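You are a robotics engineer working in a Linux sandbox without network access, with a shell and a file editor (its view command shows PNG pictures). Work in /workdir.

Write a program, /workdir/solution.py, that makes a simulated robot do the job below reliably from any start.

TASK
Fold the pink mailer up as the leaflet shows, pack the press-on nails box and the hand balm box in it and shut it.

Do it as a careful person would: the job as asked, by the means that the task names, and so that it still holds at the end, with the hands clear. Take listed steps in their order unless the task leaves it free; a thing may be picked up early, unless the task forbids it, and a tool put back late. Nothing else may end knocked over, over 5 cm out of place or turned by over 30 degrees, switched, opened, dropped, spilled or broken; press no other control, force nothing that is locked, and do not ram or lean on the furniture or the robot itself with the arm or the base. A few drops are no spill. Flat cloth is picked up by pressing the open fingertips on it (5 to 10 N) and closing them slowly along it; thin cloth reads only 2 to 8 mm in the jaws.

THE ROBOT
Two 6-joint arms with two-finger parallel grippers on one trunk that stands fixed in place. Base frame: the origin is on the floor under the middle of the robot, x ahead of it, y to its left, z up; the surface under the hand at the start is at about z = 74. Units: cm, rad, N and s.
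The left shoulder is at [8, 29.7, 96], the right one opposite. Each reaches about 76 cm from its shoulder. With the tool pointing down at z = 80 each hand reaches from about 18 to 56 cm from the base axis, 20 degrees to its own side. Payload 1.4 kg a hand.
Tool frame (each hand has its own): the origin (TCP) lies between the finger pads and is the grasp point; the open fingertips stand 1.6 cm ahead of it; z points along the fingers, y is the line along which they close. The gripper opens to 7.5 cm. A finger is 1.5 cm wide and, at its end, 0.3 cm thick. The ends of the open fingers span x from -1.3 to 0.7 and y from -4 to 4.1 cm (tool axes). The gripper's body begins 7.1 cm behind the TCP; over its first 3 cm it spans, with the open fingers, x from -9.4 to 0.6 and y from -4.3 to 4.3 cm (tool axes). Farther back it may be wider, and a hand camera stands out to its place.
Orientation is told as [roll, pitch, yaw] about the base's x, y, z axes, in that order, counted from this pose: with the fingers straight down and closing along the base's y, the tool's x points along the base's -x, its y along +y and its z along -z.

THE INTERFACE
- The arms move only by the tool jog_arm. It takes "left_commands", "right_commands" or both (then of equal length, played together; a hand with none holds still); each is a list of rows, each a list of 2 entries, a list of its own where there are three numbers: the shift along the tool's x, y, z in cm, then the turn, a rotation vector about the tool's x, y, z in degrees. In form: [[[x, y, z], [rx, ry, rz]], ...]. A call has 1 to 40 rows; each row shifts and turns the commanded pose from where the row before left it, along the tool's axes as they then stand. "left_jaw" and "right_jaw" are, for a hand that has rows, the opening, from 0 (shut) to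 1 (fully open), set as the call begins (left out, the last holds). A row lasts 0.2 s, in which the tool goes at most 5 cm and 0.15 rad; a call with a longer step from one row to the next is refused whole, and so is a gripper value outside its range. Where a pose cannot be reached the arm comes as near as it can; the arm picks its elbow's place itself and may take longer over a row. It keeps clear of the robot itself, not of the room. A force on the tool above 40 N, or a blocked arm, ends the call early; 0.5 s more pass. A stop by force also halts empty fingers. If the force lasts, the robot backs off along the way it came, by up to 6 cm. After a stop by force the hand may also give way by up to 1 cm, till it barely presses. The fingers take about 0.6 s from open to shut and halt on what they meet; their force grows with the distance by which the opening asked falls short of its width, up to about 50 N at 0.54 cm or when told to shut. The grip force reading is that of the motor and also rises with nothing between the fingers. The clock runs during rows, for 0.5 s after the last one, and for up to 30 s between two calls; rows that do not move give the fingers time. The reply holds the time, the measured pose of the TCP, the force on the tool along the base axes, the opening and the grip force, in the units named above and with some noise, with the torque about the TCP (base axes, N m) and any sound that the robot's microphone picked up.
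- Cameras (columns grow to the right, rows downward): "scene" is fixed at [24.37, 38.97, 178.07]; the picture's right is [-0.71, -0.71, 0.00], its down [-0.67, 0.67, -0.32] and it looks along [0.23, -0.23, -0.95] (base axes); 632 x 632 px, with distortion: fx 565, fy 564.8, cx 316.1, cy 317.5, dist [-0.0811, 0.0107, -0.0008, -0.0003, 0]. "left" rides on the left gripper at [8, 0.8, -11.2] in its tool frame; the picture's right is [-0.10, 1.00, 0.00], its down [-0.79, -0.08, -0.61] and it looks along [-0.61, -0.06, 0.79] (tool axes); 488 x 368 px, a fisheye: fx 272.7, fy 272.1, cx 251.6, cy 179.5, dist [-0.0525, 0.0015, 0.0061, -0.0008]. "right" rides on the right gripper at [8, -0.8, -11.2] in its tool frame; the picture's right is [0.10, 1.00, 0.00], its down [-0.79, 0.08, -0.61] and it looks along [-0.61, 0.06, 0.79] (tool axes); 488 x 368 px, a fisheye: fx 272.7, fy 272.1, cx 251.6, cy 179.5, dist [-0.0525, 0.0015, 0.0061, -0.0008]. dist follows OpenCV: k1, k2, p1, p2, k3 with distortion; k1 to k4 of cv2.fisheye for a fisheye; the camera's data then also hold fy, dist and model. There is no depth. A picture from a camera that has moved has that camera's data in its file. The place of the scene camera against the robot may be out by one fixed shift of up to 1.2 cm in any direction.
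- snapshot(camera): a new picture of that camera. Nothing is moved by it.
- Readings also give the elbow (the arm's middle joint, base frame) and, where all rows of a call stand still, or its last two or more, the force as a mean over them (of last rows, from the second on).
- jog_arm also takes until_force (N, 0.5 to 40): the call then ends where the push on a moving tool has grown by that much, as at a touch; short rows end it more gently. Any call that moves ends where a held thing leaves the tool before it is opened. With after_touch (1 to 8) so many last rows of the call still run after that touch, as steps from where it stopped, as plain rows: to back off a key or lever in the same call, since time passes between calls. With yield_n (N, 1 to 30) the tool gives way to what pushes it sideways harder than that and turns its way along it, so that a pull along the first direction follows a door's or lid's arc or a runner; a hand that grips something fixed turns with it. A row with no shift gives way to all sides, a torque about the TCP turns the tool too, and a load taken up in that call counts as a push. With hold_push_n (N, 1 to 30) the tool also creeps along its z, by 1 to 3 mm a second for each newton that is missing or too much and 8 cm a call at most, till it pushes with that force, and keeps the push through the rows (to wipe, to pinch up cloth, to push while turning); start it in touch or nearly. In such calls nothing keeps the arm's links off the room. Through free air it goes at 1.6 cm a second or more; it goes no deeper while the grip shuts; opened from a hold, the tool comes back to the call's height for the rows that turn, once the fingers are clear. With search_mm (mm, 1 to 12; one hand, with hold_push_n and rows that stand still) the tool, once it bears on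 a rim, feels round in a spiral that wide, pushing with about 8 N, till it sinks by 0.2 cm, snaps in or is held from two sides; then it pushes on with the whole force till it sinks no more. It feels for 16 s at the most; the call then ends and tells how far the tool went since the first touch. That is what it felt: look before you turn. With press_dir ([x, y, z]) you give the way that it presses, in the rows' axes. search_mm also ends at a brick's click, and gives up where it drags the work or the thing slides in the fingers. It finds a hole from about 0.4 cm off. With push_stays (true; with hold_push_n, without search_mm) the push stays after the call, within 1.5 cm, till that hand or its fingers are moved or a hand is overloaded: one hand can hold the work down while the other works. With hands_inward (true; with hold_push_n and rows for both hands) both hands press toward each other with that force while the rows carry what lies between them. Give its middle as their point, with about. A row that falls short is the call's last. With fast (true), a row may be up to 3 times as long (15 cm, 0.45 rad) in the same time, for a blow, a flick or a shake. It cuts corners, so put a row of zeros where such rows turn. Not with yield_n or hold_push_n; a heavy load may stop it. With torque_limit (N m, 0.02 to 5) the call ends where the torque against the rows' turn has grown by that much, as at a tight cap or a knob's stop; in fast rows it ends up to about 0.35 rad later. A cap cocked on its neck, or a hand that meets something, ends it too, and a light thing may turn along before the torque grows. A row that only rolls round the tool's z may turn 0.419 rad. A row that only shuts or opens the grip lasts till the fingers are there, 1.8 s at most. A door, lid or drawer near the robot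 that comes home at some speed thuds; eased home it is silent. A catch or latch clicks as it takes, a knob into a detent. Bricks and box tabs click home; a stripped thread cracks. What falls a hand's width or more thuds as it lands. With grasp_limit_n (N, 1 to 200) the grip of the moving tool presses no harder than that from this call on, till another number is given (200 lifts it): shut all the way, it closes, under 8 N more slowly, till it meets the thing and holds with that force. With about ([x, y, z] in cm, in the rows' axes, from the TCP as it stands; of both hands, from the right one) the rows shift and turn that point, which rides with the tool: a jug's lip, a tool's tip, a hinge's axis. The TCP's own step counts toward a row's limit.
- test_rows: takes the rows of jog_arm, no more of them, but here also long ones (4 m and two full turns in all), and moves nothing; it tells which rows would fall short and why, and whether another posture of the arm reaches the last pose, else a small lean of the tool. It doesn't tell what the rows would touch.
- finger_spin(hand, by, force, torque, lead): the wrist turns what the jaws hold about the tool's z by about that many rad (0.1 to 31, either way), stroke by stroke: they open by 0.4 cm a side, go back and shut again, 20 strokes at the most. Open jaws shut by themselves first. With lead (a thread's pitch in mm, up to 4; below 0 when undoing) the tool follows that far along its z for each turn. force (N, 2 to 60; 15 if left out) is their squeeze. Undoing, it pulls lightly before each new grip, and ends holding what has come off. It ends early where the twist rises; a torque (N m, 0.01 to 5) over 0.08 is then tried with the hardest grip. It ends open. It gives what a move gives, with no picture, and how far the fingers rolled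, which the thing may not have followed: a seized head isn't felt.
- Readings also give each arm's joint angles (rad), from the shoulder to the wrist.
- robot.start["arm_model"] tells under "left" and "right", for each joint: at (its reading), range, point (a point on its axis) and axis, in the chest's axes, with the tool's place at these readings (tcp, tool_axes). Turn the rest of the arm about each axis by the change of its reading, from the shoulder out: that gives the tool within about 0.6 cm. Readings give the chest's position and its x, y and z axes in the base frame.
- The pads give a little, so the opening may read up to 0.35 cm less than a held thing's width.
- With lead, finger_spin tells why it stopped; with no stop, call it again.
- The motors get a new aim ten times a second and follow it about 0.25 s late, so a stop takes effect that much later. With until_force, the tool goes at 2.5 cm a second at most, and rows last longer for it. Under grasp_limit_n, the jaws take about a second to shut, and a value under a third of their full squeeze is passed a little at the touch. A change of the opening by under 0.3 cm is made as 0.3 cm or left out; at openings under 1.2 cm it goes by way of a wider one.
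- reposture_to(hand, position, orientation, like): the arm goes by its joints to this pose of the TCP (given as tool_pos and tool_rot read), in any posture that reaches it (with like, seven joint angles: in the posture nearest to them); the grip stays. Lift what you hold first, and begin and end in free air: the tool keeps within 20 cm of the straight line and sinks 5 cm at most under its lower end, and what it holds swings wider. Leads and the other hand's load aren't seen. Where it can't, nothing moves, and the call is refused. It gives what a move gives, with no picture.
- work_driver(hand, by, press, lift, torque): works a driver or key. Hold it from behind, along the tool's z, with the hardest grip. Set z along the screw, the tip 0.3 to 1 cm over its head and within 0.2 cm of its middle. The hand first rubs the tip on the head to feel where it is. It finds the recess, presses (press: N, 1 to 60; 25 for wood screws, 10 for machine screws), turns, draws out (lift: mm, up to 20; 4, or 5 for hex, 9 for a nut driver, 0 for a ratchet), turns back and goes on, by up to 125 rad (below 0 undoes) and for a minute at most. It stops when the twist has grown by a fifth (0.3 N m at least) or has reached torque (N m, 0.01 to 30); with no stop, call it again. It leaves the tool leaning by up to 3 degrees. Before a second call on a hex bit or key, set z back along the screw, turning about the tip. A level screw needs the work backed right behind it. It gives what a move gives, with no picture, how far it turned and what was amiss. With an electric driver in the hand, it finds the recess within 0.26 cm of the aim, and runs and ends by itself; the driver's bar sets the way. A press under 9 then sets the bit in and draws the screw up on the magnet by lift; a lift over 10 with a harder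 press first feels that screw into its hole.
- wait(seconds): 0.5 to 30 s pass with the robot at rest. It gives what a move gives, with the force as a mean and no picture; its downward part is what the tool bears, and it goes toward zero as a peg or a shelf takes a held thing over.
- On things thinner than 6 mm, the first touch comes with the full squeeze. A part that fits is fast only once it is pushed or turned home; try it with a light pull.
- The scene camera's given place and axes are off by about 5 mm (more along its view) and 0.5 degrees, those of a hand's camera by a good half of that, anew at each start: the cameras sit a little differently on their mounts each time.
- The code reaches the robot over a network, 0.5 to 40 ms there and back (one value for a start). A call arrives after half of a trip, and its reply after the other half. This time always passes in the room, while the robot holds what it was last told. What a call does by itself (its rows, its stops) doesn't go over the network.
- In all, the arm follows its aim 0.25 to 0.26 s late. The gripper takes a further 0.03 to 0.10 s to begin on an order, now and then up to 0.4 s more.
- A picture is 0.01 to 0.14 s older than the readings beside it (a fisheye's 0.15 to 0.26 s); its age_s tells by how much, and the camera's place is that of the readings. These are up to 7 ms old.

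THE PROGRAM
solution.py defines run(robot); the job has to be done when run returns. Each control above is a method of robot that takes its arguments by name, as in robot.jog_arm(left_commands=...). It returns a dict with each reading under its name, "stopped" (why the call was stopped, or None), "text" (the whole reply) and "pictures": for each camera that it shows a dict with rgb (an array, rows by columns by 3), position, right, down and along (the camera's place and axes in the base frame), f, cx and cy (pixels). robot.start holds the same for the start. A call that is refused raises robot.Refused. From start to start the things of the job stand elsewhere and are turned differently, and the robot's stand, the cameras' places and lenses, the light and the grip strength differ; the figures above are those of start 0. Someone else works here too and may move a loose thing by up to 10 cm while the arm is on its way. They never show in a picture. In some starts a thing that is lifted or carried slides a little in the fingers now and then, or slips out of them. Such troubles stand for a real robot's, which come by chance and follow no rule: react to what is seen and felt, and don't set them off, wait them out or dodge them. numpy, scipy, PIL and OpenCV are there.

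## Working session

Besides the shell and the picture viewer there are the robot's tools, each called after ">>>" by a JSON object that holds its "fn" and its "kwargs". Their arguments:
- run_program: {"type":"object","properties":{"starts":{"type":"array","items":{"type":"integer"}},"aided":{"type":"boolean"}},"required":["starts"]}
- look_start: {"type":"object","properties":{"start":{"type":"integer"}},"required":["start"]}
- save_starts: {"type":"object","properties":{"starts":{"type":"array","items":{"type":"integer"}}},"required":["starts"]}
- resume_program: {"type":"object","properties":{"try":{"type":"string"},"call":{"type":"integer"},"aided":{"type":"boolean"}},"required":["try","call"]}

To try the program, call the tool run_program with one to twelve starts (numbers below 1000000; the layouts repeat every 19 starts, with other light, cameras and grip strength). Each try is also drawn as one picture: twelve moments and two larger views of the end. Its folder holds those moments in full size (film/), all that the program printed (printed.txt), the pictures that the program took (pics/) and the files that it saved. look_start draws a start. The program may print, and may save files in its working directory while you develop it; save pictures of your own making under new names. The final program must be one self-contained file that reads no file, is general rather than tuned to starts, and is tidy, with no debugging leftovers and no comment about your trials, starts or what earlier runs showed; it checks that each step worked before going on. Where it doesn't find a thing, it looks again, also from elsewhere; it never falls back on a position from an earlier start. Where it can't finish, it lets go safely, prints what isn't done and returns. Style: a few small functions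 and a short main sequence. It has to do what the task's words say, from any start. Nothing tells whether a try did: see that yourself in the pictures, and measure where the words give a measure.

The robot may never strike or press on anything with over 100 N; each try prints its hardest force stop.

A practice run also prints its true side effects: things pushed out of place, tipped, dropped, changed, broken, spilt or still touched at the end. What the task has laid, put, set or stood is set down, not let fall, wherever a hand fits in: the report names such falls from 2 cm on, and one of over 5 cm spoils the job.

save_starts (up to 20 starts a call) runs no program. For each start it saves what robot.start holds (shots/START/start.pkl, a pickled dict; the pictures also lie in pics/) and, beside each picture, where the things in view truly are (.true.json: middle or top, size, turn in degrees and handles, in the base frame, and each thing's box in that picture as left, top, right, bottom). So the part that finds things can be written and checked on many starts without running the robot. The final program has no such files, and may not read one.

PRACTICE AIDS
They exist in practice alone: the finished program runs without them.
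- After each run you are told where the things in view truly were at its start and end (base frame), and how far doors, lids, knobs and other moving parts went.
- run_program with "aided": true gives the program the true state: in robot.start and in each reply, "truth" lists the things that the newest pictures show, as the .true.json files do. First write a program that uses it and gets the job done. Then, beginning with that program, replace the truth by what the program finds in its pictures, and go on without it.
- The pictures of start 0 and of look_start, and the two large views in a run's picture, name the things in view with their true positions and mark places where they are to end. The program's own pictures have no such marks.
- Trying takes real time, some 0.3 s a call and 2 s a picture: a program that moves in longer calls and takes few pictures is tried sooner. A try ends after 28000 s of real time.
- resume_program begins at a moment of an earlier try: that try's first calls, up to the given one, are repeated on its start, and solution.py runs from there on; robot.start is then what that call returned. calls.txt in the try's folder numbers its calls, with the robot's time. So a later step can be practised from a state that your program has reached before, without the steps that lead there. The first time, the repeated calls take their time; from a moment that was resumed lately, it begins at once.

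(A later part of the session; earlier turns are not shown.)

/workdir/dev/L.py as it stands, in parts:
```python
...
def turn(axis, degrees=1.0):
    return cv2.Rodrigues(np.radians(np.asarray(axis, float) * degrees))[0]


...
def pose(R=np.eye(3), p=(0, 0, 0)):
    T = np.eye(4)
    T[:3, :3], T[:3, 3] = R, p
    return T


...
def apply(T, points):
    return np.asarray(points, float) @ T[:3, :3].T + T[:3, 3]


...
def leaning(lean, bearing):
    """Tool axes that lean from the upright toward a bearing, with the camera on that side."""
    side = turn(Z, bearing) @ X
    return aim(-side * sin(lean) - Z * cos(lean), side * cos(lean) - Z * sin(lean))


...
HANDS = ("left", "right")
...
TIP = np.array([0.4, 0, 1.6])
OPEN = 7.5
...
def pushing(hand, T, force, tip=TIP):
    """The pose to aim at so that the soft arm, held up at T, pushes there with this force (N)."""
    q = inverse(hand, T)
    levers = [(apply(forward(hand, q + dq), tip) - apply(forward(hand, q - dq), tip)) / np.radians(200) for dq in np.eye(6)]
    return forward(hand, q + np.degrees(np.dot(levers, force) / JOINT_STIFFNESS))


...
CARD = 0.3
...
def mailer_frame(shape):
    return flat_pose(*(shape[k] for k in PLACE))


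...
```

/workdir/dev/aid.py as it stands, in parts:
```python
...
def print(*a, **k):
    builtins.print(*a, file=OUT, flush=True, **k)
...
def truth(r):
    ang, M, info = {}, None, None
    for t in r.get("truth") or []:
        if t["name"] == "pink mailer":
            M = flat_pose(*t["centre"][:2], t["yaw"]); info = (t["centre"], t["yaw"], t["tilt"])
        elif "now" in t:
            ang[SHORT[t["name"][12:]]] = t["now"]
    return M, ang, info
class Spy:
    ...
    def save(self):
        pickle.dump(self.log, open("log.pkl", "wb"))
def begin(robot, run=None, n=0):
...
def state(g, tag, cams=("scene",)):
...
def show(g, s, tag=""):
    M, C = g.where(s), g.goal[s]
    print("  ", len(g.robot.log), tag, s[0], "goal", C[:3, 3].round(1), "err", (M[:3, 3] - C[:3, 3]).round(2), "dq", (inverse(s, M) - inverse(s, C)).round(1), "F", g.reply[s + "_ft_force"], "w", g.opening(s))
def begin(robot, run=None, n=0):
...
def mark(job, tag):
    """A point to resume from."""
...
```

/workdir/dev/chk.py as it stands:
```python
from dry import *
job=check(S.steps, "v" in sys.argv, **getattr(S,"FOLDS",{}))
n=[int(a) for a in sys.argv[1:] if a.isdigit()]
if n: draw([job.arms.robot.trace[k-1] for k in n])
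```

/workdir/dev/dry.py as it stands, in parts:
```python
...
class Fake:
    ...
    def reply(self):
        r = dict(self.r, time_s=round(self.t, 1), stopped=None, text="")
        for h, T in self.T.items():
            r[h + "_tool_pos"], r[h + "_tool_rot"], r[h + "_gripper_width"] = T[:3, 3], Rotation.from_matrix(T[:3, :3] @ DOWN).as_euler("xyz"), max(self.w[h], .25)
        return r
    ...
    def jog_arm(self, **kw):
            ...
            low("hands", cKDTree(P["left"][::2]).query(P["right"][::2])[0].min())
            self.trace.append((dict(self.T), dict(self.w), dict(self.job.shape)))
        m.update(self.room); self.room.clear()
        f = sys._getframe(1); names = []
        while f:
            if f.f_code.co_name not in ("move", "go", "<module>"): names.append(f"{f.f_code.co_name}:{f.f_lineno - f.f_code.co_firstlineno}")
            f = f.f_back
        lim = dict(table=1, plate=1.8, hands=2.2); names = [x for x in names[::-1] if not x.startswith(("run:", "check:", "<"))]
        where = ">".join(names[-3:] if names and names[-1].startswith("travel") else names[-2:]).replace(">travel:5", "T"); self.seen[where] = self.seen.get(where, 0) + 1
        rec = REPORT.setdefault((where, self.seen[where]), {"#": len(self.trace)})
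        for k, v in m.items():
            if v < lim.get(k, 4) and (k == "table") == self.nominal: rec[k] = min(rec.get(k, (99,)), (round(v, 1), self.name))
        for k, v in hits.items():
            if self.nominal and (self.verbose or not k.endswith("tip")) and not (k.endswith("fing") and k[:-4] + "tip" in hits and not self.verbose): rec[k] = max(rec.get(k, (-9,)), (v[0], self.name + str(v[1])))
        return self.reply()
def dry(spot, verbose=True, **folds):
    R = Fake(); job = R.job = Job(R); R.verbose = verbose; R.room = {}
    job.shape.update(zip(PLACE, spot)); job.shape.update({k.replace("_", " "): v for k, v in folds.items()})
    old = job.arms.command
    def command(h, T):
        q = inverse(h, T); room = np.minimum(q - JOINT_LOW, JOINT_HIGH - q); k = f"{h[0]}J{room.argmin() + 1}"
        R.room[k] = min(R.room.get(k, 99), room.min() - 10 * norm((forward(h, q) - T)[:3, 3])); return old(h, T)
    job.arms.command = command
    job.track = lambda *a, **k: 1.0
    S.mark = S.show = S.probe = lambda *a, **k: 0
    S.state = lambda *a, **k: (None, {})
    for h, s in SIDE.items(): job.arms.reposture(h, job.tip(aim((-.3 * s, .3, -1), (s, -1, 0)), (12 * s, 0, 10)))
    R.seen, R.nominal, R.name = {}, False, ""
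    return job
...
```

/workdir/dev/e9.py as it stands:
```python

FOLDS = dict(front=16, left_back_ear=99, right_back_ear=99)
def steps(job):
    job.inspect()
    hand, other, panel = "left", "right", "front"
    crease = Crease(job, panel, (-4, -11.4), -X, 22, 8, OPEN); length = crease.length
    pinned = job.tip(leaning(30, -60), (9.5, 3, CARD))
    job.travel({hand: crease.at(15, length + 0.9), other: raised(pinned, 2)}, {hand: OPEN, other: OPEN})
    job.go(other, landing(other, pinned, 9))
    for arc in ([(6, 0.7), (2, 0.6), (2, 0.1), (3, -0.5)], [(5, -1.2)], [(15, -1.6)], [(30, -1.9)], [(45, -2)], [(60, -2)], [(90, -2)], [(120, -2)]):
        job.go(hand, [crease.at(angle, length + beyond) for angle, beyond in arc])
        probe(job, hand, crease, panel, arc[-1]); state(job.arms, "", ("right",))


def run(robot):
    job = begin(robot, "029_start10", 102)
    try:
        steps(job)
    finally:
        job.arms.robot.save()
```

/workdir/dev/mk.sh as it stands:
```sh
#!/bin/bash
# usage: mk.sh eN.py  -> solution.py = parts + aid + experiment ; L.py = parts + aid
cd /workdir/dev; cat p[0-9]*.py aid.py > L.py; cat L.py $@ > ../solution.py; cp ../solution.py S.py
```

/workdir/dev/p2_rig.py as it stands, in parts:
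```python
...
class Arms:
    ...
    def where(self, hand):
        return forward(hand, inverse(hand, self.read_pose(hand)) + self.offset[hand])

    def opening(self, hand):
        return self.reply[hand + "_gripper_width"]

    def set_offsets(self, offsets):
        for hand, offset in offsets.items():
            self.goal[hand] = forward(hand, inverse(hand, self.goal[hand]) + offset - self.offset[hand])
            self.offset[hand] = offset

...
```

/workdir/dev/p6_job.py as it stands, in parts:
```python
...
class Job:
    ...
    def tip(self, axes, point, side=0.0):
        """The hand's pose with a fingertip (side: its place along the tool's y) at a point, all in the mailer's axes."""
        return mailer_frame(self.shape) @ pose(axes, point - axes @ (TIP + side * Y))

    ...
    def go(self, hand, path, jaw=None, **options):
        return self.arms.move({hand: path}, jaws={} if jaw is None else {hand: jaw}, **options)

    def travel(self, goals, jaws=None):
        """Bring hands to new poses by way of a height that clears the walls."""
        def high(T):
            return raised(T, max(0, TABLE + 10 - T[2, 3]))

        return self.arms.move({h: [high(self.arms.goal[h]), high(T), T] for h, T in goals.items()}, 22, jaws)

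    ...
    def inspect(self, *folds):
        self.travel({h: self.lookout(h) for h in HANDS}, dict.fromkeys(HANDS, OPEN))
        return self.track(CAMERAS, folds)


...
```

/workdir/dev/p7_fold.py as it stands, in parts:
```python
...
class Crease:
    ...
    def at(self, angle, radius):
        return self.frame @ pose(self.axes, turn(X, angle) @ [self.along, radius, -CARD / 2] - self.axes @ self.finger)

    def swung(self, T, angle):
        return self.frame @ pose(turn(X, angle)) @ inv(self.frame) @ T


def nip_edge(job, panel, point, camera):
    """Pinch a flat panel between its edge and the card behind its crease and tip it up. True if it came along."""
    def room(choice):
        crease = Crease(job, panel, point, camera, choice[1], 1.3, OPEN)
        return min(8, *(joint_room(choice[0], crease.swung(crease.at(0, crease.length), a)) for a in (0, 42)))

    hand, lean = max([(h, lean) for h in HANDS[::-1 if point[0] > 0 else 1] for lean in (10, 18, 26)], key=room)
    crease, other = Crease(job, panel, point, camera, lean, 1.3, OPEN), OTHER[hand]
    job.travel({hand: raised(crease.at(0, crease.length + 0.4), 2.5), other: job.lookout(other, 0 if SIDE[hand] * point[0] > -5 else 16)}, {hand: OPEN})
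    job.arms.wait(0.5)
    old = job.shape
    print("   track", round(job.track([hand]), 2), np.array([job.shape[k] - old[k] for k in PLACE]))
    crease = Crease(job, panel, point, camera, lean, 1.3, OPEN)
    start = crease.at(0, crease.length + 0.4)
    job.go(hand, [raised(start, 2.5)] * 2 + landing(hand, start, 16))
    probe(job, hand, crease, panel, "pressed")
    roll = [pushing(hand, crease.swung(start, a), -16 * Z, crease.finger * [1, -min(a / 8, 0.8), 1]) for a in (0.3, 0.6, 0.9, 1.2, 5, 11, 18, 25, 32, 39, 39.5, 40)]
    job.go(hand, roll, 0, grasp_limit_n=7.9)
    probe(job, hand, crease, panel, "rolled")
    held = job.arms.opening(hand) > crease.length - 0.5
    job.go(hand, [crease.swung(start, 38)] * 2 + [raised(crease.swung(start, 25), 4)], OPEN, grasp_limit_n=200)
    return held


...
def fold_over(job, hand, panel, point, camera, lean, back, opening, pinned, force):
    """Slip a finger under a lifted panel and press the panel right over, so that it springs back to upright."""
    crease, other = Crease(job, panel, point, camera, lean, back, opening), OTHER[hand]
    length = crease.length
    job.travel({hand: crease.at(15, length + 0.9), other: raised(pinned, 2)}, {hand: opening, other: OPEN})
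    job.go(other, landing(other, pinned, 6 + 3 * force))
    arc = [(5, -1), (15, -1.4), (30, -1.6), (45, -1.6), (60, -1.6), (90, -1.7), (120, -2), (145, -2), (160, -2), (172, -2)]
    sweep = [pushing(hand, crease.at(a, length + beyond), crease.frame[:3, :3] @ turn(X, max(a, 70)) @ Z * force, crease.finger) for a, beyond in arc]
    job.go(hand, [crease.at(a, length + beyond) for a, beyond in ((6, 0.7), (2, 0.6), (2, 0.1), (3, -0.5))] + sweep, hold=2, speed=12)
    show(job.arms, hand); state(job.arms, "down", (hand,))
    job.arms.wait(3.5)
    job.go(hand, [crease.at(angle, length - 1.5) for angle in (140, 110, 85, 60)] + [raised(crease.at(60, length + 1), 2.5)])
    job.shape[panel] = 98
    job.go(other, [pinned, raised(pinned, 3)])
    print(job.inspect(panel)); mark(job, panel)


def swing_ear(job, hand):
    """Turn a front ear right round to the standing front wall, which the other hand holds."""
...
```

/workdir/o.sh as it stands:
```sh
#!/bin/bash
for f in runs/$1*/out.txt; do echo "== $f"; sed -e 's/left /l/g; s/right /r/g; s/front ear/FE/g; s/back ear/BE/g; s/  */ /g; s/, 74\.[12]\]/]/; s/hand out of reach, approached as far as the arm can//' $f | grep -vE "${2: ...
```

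```bash
cd /workdir/dev
python3 - <<'E'
s=open('p7_fold.py').read()
a=s.index("    arc = [(5, -1)"); b=s.index("    show(job.arms, hand); state(job.arms, \"down\"")
s=s[:a]+'''    job.go(hand, [crease.at(a, length + beyond) for a, beyond in ((6, 0.7), (3, 0.6), (3, 0.1), (4, -0.5), (6, -1))])
    arc = [(crease.at(a, length - 1.5), crease.way(max(a, 70))) for a in (15, 35, 60, 85, 110, 130, 150, 174)]
    job.sweep(hand, arc, force, crease.finger)
'''+s[b:]
s=s.replace('''    def swung(self, T, angle):''','''    def way(self, angle):
        return self.frame[:3, :3] @ turn(X, angle) @ Z

    def swung(self, T, angle):''')
s=s.replace("held = job.arms.opening(hand) > crease.length - 0.5","held = job.arms.opening(hand) > (3 if job.arms.squeeze(hand) > 1 else crease.length - 0.5)")
open('p7_fold.py','w').write(s)
s=open('p2_rig.py').read()
s=s.replace('''    def set_offsets''','''    def squeeze(self, hand):
        return self.reply[hand + "_finger_force"]

    def set_offsets''')
open('p2_rig.py','w').write(s)
s=open('p6_job.py').read()
s=s.replace('''    def travel(''','''    def sweep(self, hand, stations, force, tip=TIP):
        """Take a fingertip through (pose, way of push) stations, pushing harder where the card holds it back."""
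        for T, way in stations:
            for _ in range(3):
                self.go(hand, [pushing(hand, T, force * way, tip)])
                lag = (apply(T, tip) - apply(self.arms.where(hand), tip)) @ way
                trace(self, hand, tip, f"f={force:.1f} lag={lag:.1f}")
                force = np.clip(force + 0.8 * lag, 0, 10)
                if lag < 1:
                    break

    def travel(''')
open('p6_job.py','w').write(s)
open('aid.py','a').write('''TRACE = True
def trace(job, h, tip=TIP, tag=""):
    if not TRACE: return
    g = job.arms; _, A, I = truth(g.robot.snapshot(camera=h)); old = getattr(g.robot, "_last", None) if "_last" in vars(g.robot) else {}
    print("    .", len(g.robot.log), h[0], apply(inv(mailer_frame(job.shape)) @ g.where(h), tip).round(1), tag, " ".join(f"{k}={v:.0f}" for k, v in A.items() if abs(v - old.get(k, 0)) > 1.5), I and (*I[0], *I[1:]) if I and I != old.get("I") else "")
    g.robot._last = {**old, **{k: v for k, v in A.items() if abs(v - old.get(k, 0)) > 1.5}, "I": I or old.get("I")}
''')
s=open('dry.py').read().replace("S.mark = S.show","S.trace = S.mark = S.show"); open('dry.py','w').write(s)
open('e9.py','w').write('''

FOLDS = dict(front=16, left_back_ear=16, right_back_ear=16, left_inner=14, right_inner=14)
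def steps(job):
    fold_over(job, "left", "front", (-2.8, -11.4), -X, 30, 8, OPEN, job.tip(leaning(37, 0), (7.7, 5, CARD)), 4.5)
    if job.shape["front"] > 85:
        for hand in HANDS:
            swing_ear(job, hand)
            print(job.inspect("front", hand + " front ear")); mark(job, "ear")


def run(robot):
    job = begin(robot, "032_start0", 87)
    try:
        steps(job)
    finally:
        job.arms.robot.save()
''')
E
./mk.sh e9.py && python3 chk.py
```

```text
#18 steps:1>fold_over:5(1) R>right back ear:fing=0.3b7
#23 steps:1>fold_over:6(1) R>right back ear:fing=0.3b4
#25 fold_over:8>sweep:4(1) R>right back ear:fing=0.3b0
#27 fold_over:8>sweep:4(2) R>right back ear:fing=0.3b0
#28 fold_over:8>sweep:4(3) R>right back ear:fing=0.3b0
#29 fold_over:8>sweep:4(4) R>right back ear:fing=0.3b0
#30 fold_over:8>sweep:4(5) R>right back ear:fing=0.3b0
#31 fold_over:8>sweep:4(6) R>right back ear:fing=0.3b0
#32 fold_over:8>sweep:4(7) R>right back ear:fing=0.3b0
#33 fold_over:8>sweep:4(8) R>right back ear:fing=0.3b0
#39 steps:1>fold_over:11(1) R>right back ear:fing=0.3b5
#43 steps:1>fold_over:13(1) R>right back ear:fing=0.3b0
#62 steps:4>swing_ear:7(1) R>front:fing=0.4c2
#78 steps:4>swing_ear:12(1) L>left front ear:fing=0.3b5
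#99 steps:4>swing_ear:7(2) L>left front ear:fing=-0.1a2
#109 steps:4>swing_ear:9(2) L>left front ear:fing=-0.1a9 R>front:fing=-0.4c9
#115 steps:4>swing_ear:12(2) L>left front ear:fing=-0.1a5 R>right front ear:fing=0.1a5 R>front:fing=-0.4c0
time 51
```

>>> {"fn": "resume_program", "kwargs": {"try": "032_start0", "call": 87, "aided": true}}

```text
start 0: the program ran to its end; ended at 138 s after 27 calls; force stops 0; side effects: none; picture: runs/033_start0/film.png
truly, at the start (base frame, cm): pink mailer middle [34.7, 26.0, 74.1], turned -59.0 degrees; press-on nails box middle [57.0, -14.2, 75.6], turned 16.0 degrees; pink mailer inside top [35.0, 26.2, 74.3], turned -59.0 degrees; hand balm box middle [54.5, -5.2, 75.6], turned 16.0 degrees; guest towel middle [28.6, -39.0, 76.1], its own corners [[24.2, -34.2, 74.3], [30.2, -40.5, 74.6], [36.5, -49.0, 74.6], [33.8, -28.4, 74.5]], 35% lying open; pink mailer front wall middle [27.3, 21.7, 74.1], turned to 0.0 degrees (shut 90.0, open 0.0); pink mailer back wall middle [42.1, 30.4, 74.1], turned to -0.0 degrees (shut 90.0, open 0.0); pink mailer right outer wall middle [40.9, 15.5, 74.1], turned to -0.0 degrees (shut 90.0, open 0.0); pink mailer right front ear middle [33.3, 11.8, 74.1], turned to -0.0 degrees (shut 90.0, open 0.0); pink mailer right back ear middle [47.8, 20.4, 74.1], turned to 0.0 degrees (shut 90.0, open 0.0); pink mailer left outer wall middle [28.4, 36.6, 74.1], turned to -0.0 degrees (shut 90.0, open 0.0); pink mailer right wall top middle [42.6, 12.7, 74.1], turned to 0.0 degrees (shut 90.0, open 0.0); pink mailer left front ear middle [21.6, 31.6, 74.1], turned to -0.0 degrees (shut 90.0, open 0.0); pink mailer left back ear middle [36.1, 40.2, 74.1], turned to 0.0 degrees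 (shut 90.0, open 0.0); pink mailer left wall top middle [26.8, 39.3, 74.1], turned to 0.0 degrees (shut 90.0, open 0.0); pink mailer right inner wall middle [44.2, 10.0, 74.1], turned to 0.0 degrees (shut 90.0, open 0.0)
truly, at the end (base frame, cm): pink mailer middle [35.5, 17.3, 74.2], turned -84.0 degrees; press-on nails box middle [57.0, -14.2, 75.6], turned 16.0 degrees; pink mailer inside top [35.9, 17.4, 74.3], turned -84.0 degrees; hand balm box middle [54.5, -5.2, 75.6], turned 16.0 degrees; pink mailer left front ear middle [27.9, 28.1, 76.8], turned to -1.3 degrees (shut 90.0, open 0.0); pink mailer right front ear middle [30.4, 5.2, 76.8], turned to -1.4 degrees (shut 90.0, open 0.0); pink mailer left inner wall middle [33.4, 35.8, 75.0], turned to 18.1 degrees (shut 90.0, open 0.0); pink mailer right inner wall middle [37.5, -1.1, 74.9], turned to 13.3 degrees (shut 90.0, open 0.0); pink mailer right wall top middle [37.2, 1.9, 74.2], turned to 1.0 degrees (shut 90.0, open 0.0); pink mailer left wall top middle [33.8, 32.7, 74.2], turned to -0.5 degrees (shut 90.0, open 0.0); pink mailer left outer wall middle [34.1, 29.5, 74.2], turned to 0.1 degrees (shut 90.0, open 0.0); pink mailer right outer wall middle [36.8, 5.2, 74.2], turned to 0.2 degrees (shut 90.0, open 0.0); pink mailer left back ear middle [42.6, 29.5, 75.0], turned to 19.2 degrees (shut 90.0, open 0.0); pink mailer right back ear middle [45.1, 6.9, 74.8], turned to 15.1 degrees (shut 90.0, open 0.0); pink mailer front wall middle [29.2, 16.6, 76.9], turned to 76.8 degrees (shut 90.0, open 0.0); pink mailer back wall middle [44.0, 18.3, 74.2], turned to -0.0 degrees (shut 90.0, open 0.0)
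truly, parts that move: pink mailer front wall turns from 90 (shut) to 0 (open) degrees: 0 at the start, 0 to 136.1 on the way, 76.8 at the end; pink mailer back wall turns from 90 (shut) to 0 (open) degrees: -0 at the start, -0 to -0 on the way, -0 at the end; pink mailer right outer wall turns from 90 (shut) to 0 (open) degrees: -0 at the start, -0.1 to 0.9 on the way, 0.2 at the end; pink mailer right front ear turns from 90 (shut) to 0 (open) degrees: -0 at the start, -2.4 to -0 on the way, -1.4 at the end; pink mailer right back ear turns from 90 (shut) to 0 (open) degrees: 0 at the start, 0 to 42 on the way, 15.1 at the end; pink mailer left outer wall turns from 90 (shut) to 0 (open) degrees: -0 at the start, -0.1 to 0.1 on the way, 0.1 at the end; pink mailer right wall top turns from 90 (shut) to 0 (open) degrees: 0 at the start, -0.1 to 5.1 on the way, 1 at the end; pink mailer left front ear turns from 90 (shut) to 0 (open) degrees: -0 at the start, -2.4 to -0 on the way, -1.3 at the end
```

```bash
cd /workdir && ./o.sh 033 'drag|pressed|track|True$' 200
```

```text
== runs/033_start0/out.txt
 . 92 l [ -3. -10.1 1.2] f=4.5 lag=0.3 F=29 RB=15 Ri=13 (35.4, 17.3, 74.2, -83.0, 0)
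 . 94 l [-2.9 -9. 2.6] f=4.7 lag=-0.2 F=47 
 . 96 l [-2.8 -7. 4.1] f=4.6 lag=-0.9 F=71 (35.4, 17.3, 74.2, -83.0, 1)
 . 98 l [-2.9 -6. 4.2] f=3.8 lag=-0.1 F=82 LB=19 (35.4, 17.3, 74.2, -84.0, 0)
 . 100 l [-3. -5.3 4. ] f=3.7 lag=0.9 F=91 
 . 102 l [-3. -4.1 3.4] f=4.4 lag=0.8 F=111 
 . 104 l [-2.9 -3. 2.5] f=5.1 lag=0.6 F=136 RF=-2 LF=-2 (35.4, 17.3, 74.1, -84.0, 0)
 . 106 l [-2.8 -4.6 1.1] f=5.6 lag=0.7 
 106 l goal [35.9 21.2 76.1] err [-2.36 -0.94 0.66] dq [ 0. -1.7 -0. 6.1 -4.5 1.7] F [-5.1, 0.4, 13.4] w 7.5
## 107 t=128.3 down ([35.4, 17.3], -84.0, 0) F=135 Rt=1 Ri=13 RF=-2 LF=-2 RB=15 LB=19 Rw=1 | - Li,lid,Lw,T
0.8054892601431981
@@ 114 t=137.9 front | est front=75.0 linner=12.0 lBE=12.0 rinner=12.0 rBE=12.0 x=34.8 y=17.2 yaw=-84.0 | true ([35.5, 17.3], -84.0, 0) F=77 Rt=1 Ri=13 Li=18 RF=-1 LF=-1 RB=15 LB=19
```

```bash
cd /workdir/dev && python3 - <<'E'
s=open('p7_fold.py').read()
s=s.replace('''    arc = [(crease.at(a, length - 1.5), crease.way(max(a, 70))) for a in (15, 35, 60, 85, 110, 130, 150, 174)]
    job.sweep(hand, arc, force, crease.finger)''','''    arc = [(crease.at(a, length - 1.5), force * crease.way(np.clip(a - 10, 70, 150))) for a in (15, 35, 60, 85, 110, 130, 145, 160, 175)]
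    job.sweep(hand, arc, crease.finger)''')
open('p7_fold.py','w').write(s)
s=open('p6_job.py').read()
a=s.index("    def sweep("); b=s.index("    def travel(")
s=s[:a]+'''    def sweep(self, hand, stations, tip=TIP):
        """Take a fingertip through (pose, expected force) stations, aiming farther where the card holds it back."""
        lead = np.zeros(3)
        for T, force in stations:
            for _ in range(2):
                self.go(hand, [pose(p=lead) @ pushing(hand, T, force, tip)])
                miss = apply(T, tip) - apply(self.arms.where(hand), tip)
                trace(self, hand, tip, f"lead={lead.round(1)} miss={miss.round(1)}")
                lead = np.clip(lead + 0.7 * miss, (-5, -5, -1.5), (5, 5, 1.5))
                if norm(miss) < 1:
                    break

'''+s[b:]
open('p6_job.py','w').write(s)
s=open('dry.py').read()
s=s.replace('self.seen[where] = self.seen.get(where, 0) + 1','self.seen[where] = self.seen.get(where, 0) + (where != getattr(self, "last", 0)); self.last = where')
open('dry.py','w').write(s)
E
./mk.sh e9.py
```

```text
(no output)
```

>>> {"fn": "resume_program", "kwargs": {"try": "032_start0", "call": 87, "aided": true}}

```text
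start 0: the program ran to its end; ended at 171 s after 57 calls; force stops 1, the hardest at 42 N; side effects: none; picture: runs/034_start0/film.png
truly, at the start (base frame, cm): pink mailer middle [34.7, 26.0, 74.1], turned -59.0 degrees; press-on nails box middle [57.0, -14.2, 75.6], turned 16.0 degrees; pink mailer inside top [35.0, 26.2, 74.3], turned -59.0 degrees; hand balm box middle [54.5, -5.2, 75.6], turned 16.0 degrees; guest towel middle [28.6, -39.0, 76.1], its own corners [[24.2, -34.2, 74.3], [30.2, -40.5, 74.6], [36.5, -49.0, 74.6], [33.8, -28.4, 74.5]], 35% lying open; pink mailer front wall middle [27.3, 21.7, 74.1], turned to 0.0 degrees (shut 90.0, open 0.0); pink mailer back wall middle [42.1, 30.4, 74.1], turned to -0.0 degrees (shut 90.0, open 0.0); pink mailer right outer wall middle [40.9, 15.5, 74.1], turned to -0.0 degrees (shut 90.0, open 0.0); pink mailer right front ear middle [33.3, 11.8, 74.1], turned to -0.0 degrees (shut 90.0, open 0.0); pink mailer right back ear middle [47.8, 20.4, 74.1], turned to 0.0 degrees (shut 90.0, open 0.0); pink mailer left outer wall middle [28.4, 36.6, 74.1], turned to -0.0 degrees (shut 90.0, open 0.0); pink mailer right wall top middle [42.6, 12.7, 74.1], turned to 0.0 degrees (shut 90.0, open 0.0); pink mailer left front ear middle [21.6, 31.6, 74.1], turned to -0.0 degrees (shut 90.0, open 0.0); pink mailer left back ear middle [36.1, 40.2, 74.1], turned to 0.0 degrees (shut 90.0, open 0.0); pink mailer left wall top middle [26.8, 39.3, 74.1], turned to 0.0 degrees (shut 90.0, open 0.0); pink mailer right inner wall middle [44.2, 10.0, 74.1], turned to 0.0 degrees (shut 90.0, open 0.0)
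truly, at the end (base frame, cm): pink mailer middle [30.7, 13.5, 74.3], turned -98.0 degrees; press-on nails box middle [57.0, -14.2, 75.6], turned 16.0 degrees; pink mailer inside top [31.1, 13.4, 74.5], turned -98.0 degrees; hand balm box middle [54.5, -5.2, 75.6], turned 16.0 degrees; pink mailer right inner wall middle [28.1, -4.9, 75.3], turned to 13.2 degrees (shut 90.0, open 0.0); pink mailer left inner wall middle [33.3, 31.8, 75.1], turned to 18.2 degrees (shut 90.0, open 0.0); pink mailer right wall top middle [28.5, -1.9, 74.5], turned to 0.9 degrees (shut 90.0, open 0.0); pink mailer right front ear middle [21.7, 3.7, 77.0], turned to -39.1 degrees (shut 90.0, open 0.0); pink mailer left wall top middle [32.9, 28.8, 74.2], turned to -0.2 degrees (shut 90.0, open 0.0); pink mailer right outer wall middle [29.0, 1.3, 74.5], turned to -0.0 degrees (shut 90.0, open 0.0); pink mailer left outer wall middle [32.4, 25.6, 74.2], turned to 0.8 degrees (shut 90.0, open 0.0); pink mailer left front ear middle [25.3, 25.6, 76.7], turned to -24.5 degrees (shut 90.0, open 0.0); pink mailer left back ear middle [40.6, 23.5, 75.1], turned to 19.2 degrees (shut 90.0, open 0.0); pink mailer right back ear middle [37.4, 1.0, 75.2], turned to 15.1 degrees (shut 90.0, open 0.0); pink mailer front wall middle [24.7, 14.3, 77.1], turned to 82.6 degrees (shut 90.0, open 0.0); pink mailer left lid wing middle [49.0, 21.3, 74.5], turned to 1.1 degrees (shut 90.0, open 0.0)
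truly, parts that move: pink mailer front wall turns from 90 (shut) to 0 (open) degrees: 0 at the start, 0 to 161.6 on the way, 82.6 at the end; pink mailer back wall turns from 90 (shut) to 0 (open) degrees: -0 at the start, -0.1 to 0.8 on the way, 0.6 at the end; pink mailer right outer wall turns from 90 (shut) to 0 (open) degrees: -0 at the start, -0.2 to 0.3 on the way, -0 at the end; pink mailer right front ear turns from 90 (shut) to 0 (open) degrees: -0 at the start, -78.9 to -0 on the way, -39.1 at the end; pink mailer right back ear turns from 90 (shut) to 0 (open) degrees: 0 at the start, 0 to 15.1 on the way, 15.1 at the end; pink mailer left outer wall turns from 90 (shut) to 0 (open) degrees: -0 at the start, -0 to 1 on the way, 0.8 at the end; pink mailer right wall top turns from 90 (shut) to 0 (open) degrees: 0 at the start, 0 to 1 on the way, 0.9 at the end; pink mailer left front ear turns from 90 (shut) to 0 (open) degrees: -0 at the start, -78.9 to -0 on the way, -24.5 at the end
```

```bash
cd /workdir && ./o.sh 034 'drag|pressed|track|True$' 200
```

```text
== runs/034_start0/out.txt
 . 92 l [ -3. -10.1 1.2] lead=[0. 0. 0.] miss=[ 0.4 -0.2 -0.1] F=29 RB=15 Ri=13 (35.4, 17.3, 74.2, -83.0, 0)
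 . 94 l [-3. -9.2 2.4] lead=[ 0.3 -0.1 -0. ] miss=[ 0. -0.1 0. ] F=44 
 . 96 l [-2.9 -7.3 3.8] lead=[ 0.3 -0.2 -0. ] miss=[-0.6 -0.1 -0.1] F=68 
 . 98 l [-2.8 -6. 4.2] lead=[-0.1 -0.3 -0.1] miss=[-0.2 -0.1 0.2] F=82 LB=19 
 . 100 l [-2.9 -4.9 4.1] lead=[-0.3 -0.4 0. ] miss=[0.6 0. 0.1] F=97 
 . 102 l [-2.9 -3.3 3.5] lead=[ 0.2 -0.4 0.1] miss=[ 0.2 -0. -0. ] F=124 (35.4, 17.3, 74.2, -84.0, 0)
 . 104 l [-2.8 -2.6 3. ] lead=[ 0.3 -0.4 0.1] miss=[ 0.4 0. -0.2] F=136 RF=-3 LF=-3 (35.4, 17.3, 74.1, -84.0, 0)
 . 106 l [-2.8 -2.4 2.6] lead=[ 0.6 -0.4 -0.1] miss=[ 0.7 0.1 -0.8] F=143 RF=-15 LF=-15 
 . 108 l [-2.7 -2.2 2.3] lead=[ 1. -0.3 -0.6] miss=[ 0.5 0.1 -0.5] F=147 RF=-28 LF=-28 
 . 110 l [-2.7 -1.9 1.7] lead=[ 1.4 -0.2 -1. ] miss=[ 0.5 0.1 -1.1] F=158 LF=-64 RF=-64 
 . 112 l [-2.7 -1.7 1.3] lead=[ 1.7 -0.1 -1.5] miss=[ 0.3 0.1 -0.7] F=162 LF=-79 RF=-79 
 112 l goal [39.4 20.9 75.3] err [-3.16 -0.25 1.72] dq [-1. -4.2 -0.8 12. -4.5 2.5] F [-10.5, 6.1, 30.8] w 7.5
## 113 t=130.4 down ([35.4, 17.3], -84.0, 0) F=162 Rt=1 Ri=13 RF=-79 LF=-79 RB=15 LB=19 | - Li,lid,Lw,T
0.8702983138780804
@@ 120 t=140.4 front | est front=115.2 linner=12.0 lBE=12.0 rinner=12.0 rBE=12.0 x=34.6 y=17.2 yaw=-83.7 | true ([35.4, 17.3], -83.0, 0) F=94 Rt=1 Ri=13 Li=18 RF=-43 LF=-43 RB=15 LB=19
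!! call 121 stopped in row 7 (lhand): the force on the tool passed its limit at 42 N (the readings are from after the stop); the commanded pose is now the measured one []
 123 l goal [30.7 23.3 78.8] err [0.13 0.03 0.24] dq [ 0.1 -0.6 -0.1 0.4 0.2 -0.2] F [2.7, 1.4, -0.5] w 0.0
## 125 t=147.4 in ([37.2, 13.3, 74.7], -106.0, 4) F=93 B=1 Lo=1 Rt=1 Ri=13 Li=18 RF=-39 LF=-24 RB=15 LB=19 | - lid,Lw,Rw,T
0.7090909090909091
@@ 132 t=156.6 ear | est front=83.0 linner=12.0 lFE=-7.4 lBE=12.0 rinner=12.0 rBE=12.0 x=32.7 y=12.6 yaw=-102.5 | true ([33.3, 12.9, 74.3], -103.0, 1) F=86 B=1 Lo=1 Rt=1 Ri=13 Li=18 RF=-39 LF=-24 RB=1
!! call 133 None [('r', "row 5 (row 5: the arm would meet the robot's body; short by 1.0 cm and 0.0 rad)")]
!! call 135 None [('r', "row 1 (row 1: the arm would meet the robot's body; short by 1.6 cm and 0.017 rad)")]
 135 r goal [22. 1.9 81.5] err [0. 0. 0.] dq [0. 0. 0. 0. 0. 0.] F [-0.9, -0.4, 0.7] w 0.0
## 137 t=162.2 in ([33.2, 12.8, 74.4], -102.0, 1) F=85 B=1 Lo=1 Rt=1 Ri=13 Li=18 RF=-39 LF=-24 RB=15 LB=19 | - lid,Lw,Rw,T
!! call 139 None [('r', "row 1 (row 1: the arm would meet the robot's body; short by 2.5 cm and 0.14 rad)")]
0.7159090909090909
@@ 144 t=170.4 ear | est front=79.7 linner=12.0 lFE=-7.4 lBE=12.0 rinner=12.0 rFE=65.6 rBE=12.0 x=30.1 y=13.4 yaw=-98.3 | true ([30.7, 13.5, 74.3], -98.0, 1) F=83 Lo=1 Rt=1 Ri=13 Li=18 RF=-39 LF=-24 R
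```

```bash
cd /workdir && ls dev && wc -l dev/*.py
```

```text
L.py
L0.py
S.py
aid.py
aid0.py
chk.py
dry.py
dv.py
e5.py
e6.py
e7.py
e8.py
e9.py
mk.sh
old
ov.py
p1_geo.py
p2_rig.py
p3_model.py
p4_see.py
p5_eyes.py
p6_job.py
p7_fold.py
robot_dev.py
sheet.py
t.py
t2.py
t3.py
t4.py
t5.py
t6.py
   849 dev/L.py
   179 dev/L0.py
   866 dev/S.py
   104 dev/aid.py
    52 dev/aid0.py
     4 dev/chk.py
   125 dev/dry.py
    42 dev/dv.py
    20 dev/e5.py
    18 dev/e6.py
    35 dev/e7.py
    13 dev/e8.py
    17 dev/e9.py
    17 dev/ov.py
   138 dev/p1_geo.py
    82 dev/p2_rig.py
    74 dev/p3_model.py
   130 dev/p4_see.py
    74 dev/p5_eyes.py
   141 dev/p6_job.py
   106 dev/p7_fold.py
     0 dev/robot_dev.py
    28 dev/sheet.py
     5 dev/t.py
     9 dev/t2.py
    23 dev/t3.py
    29 dev/t4.py
    13 dev/t5.py
     9 dev/t6.py
  3202 total
```

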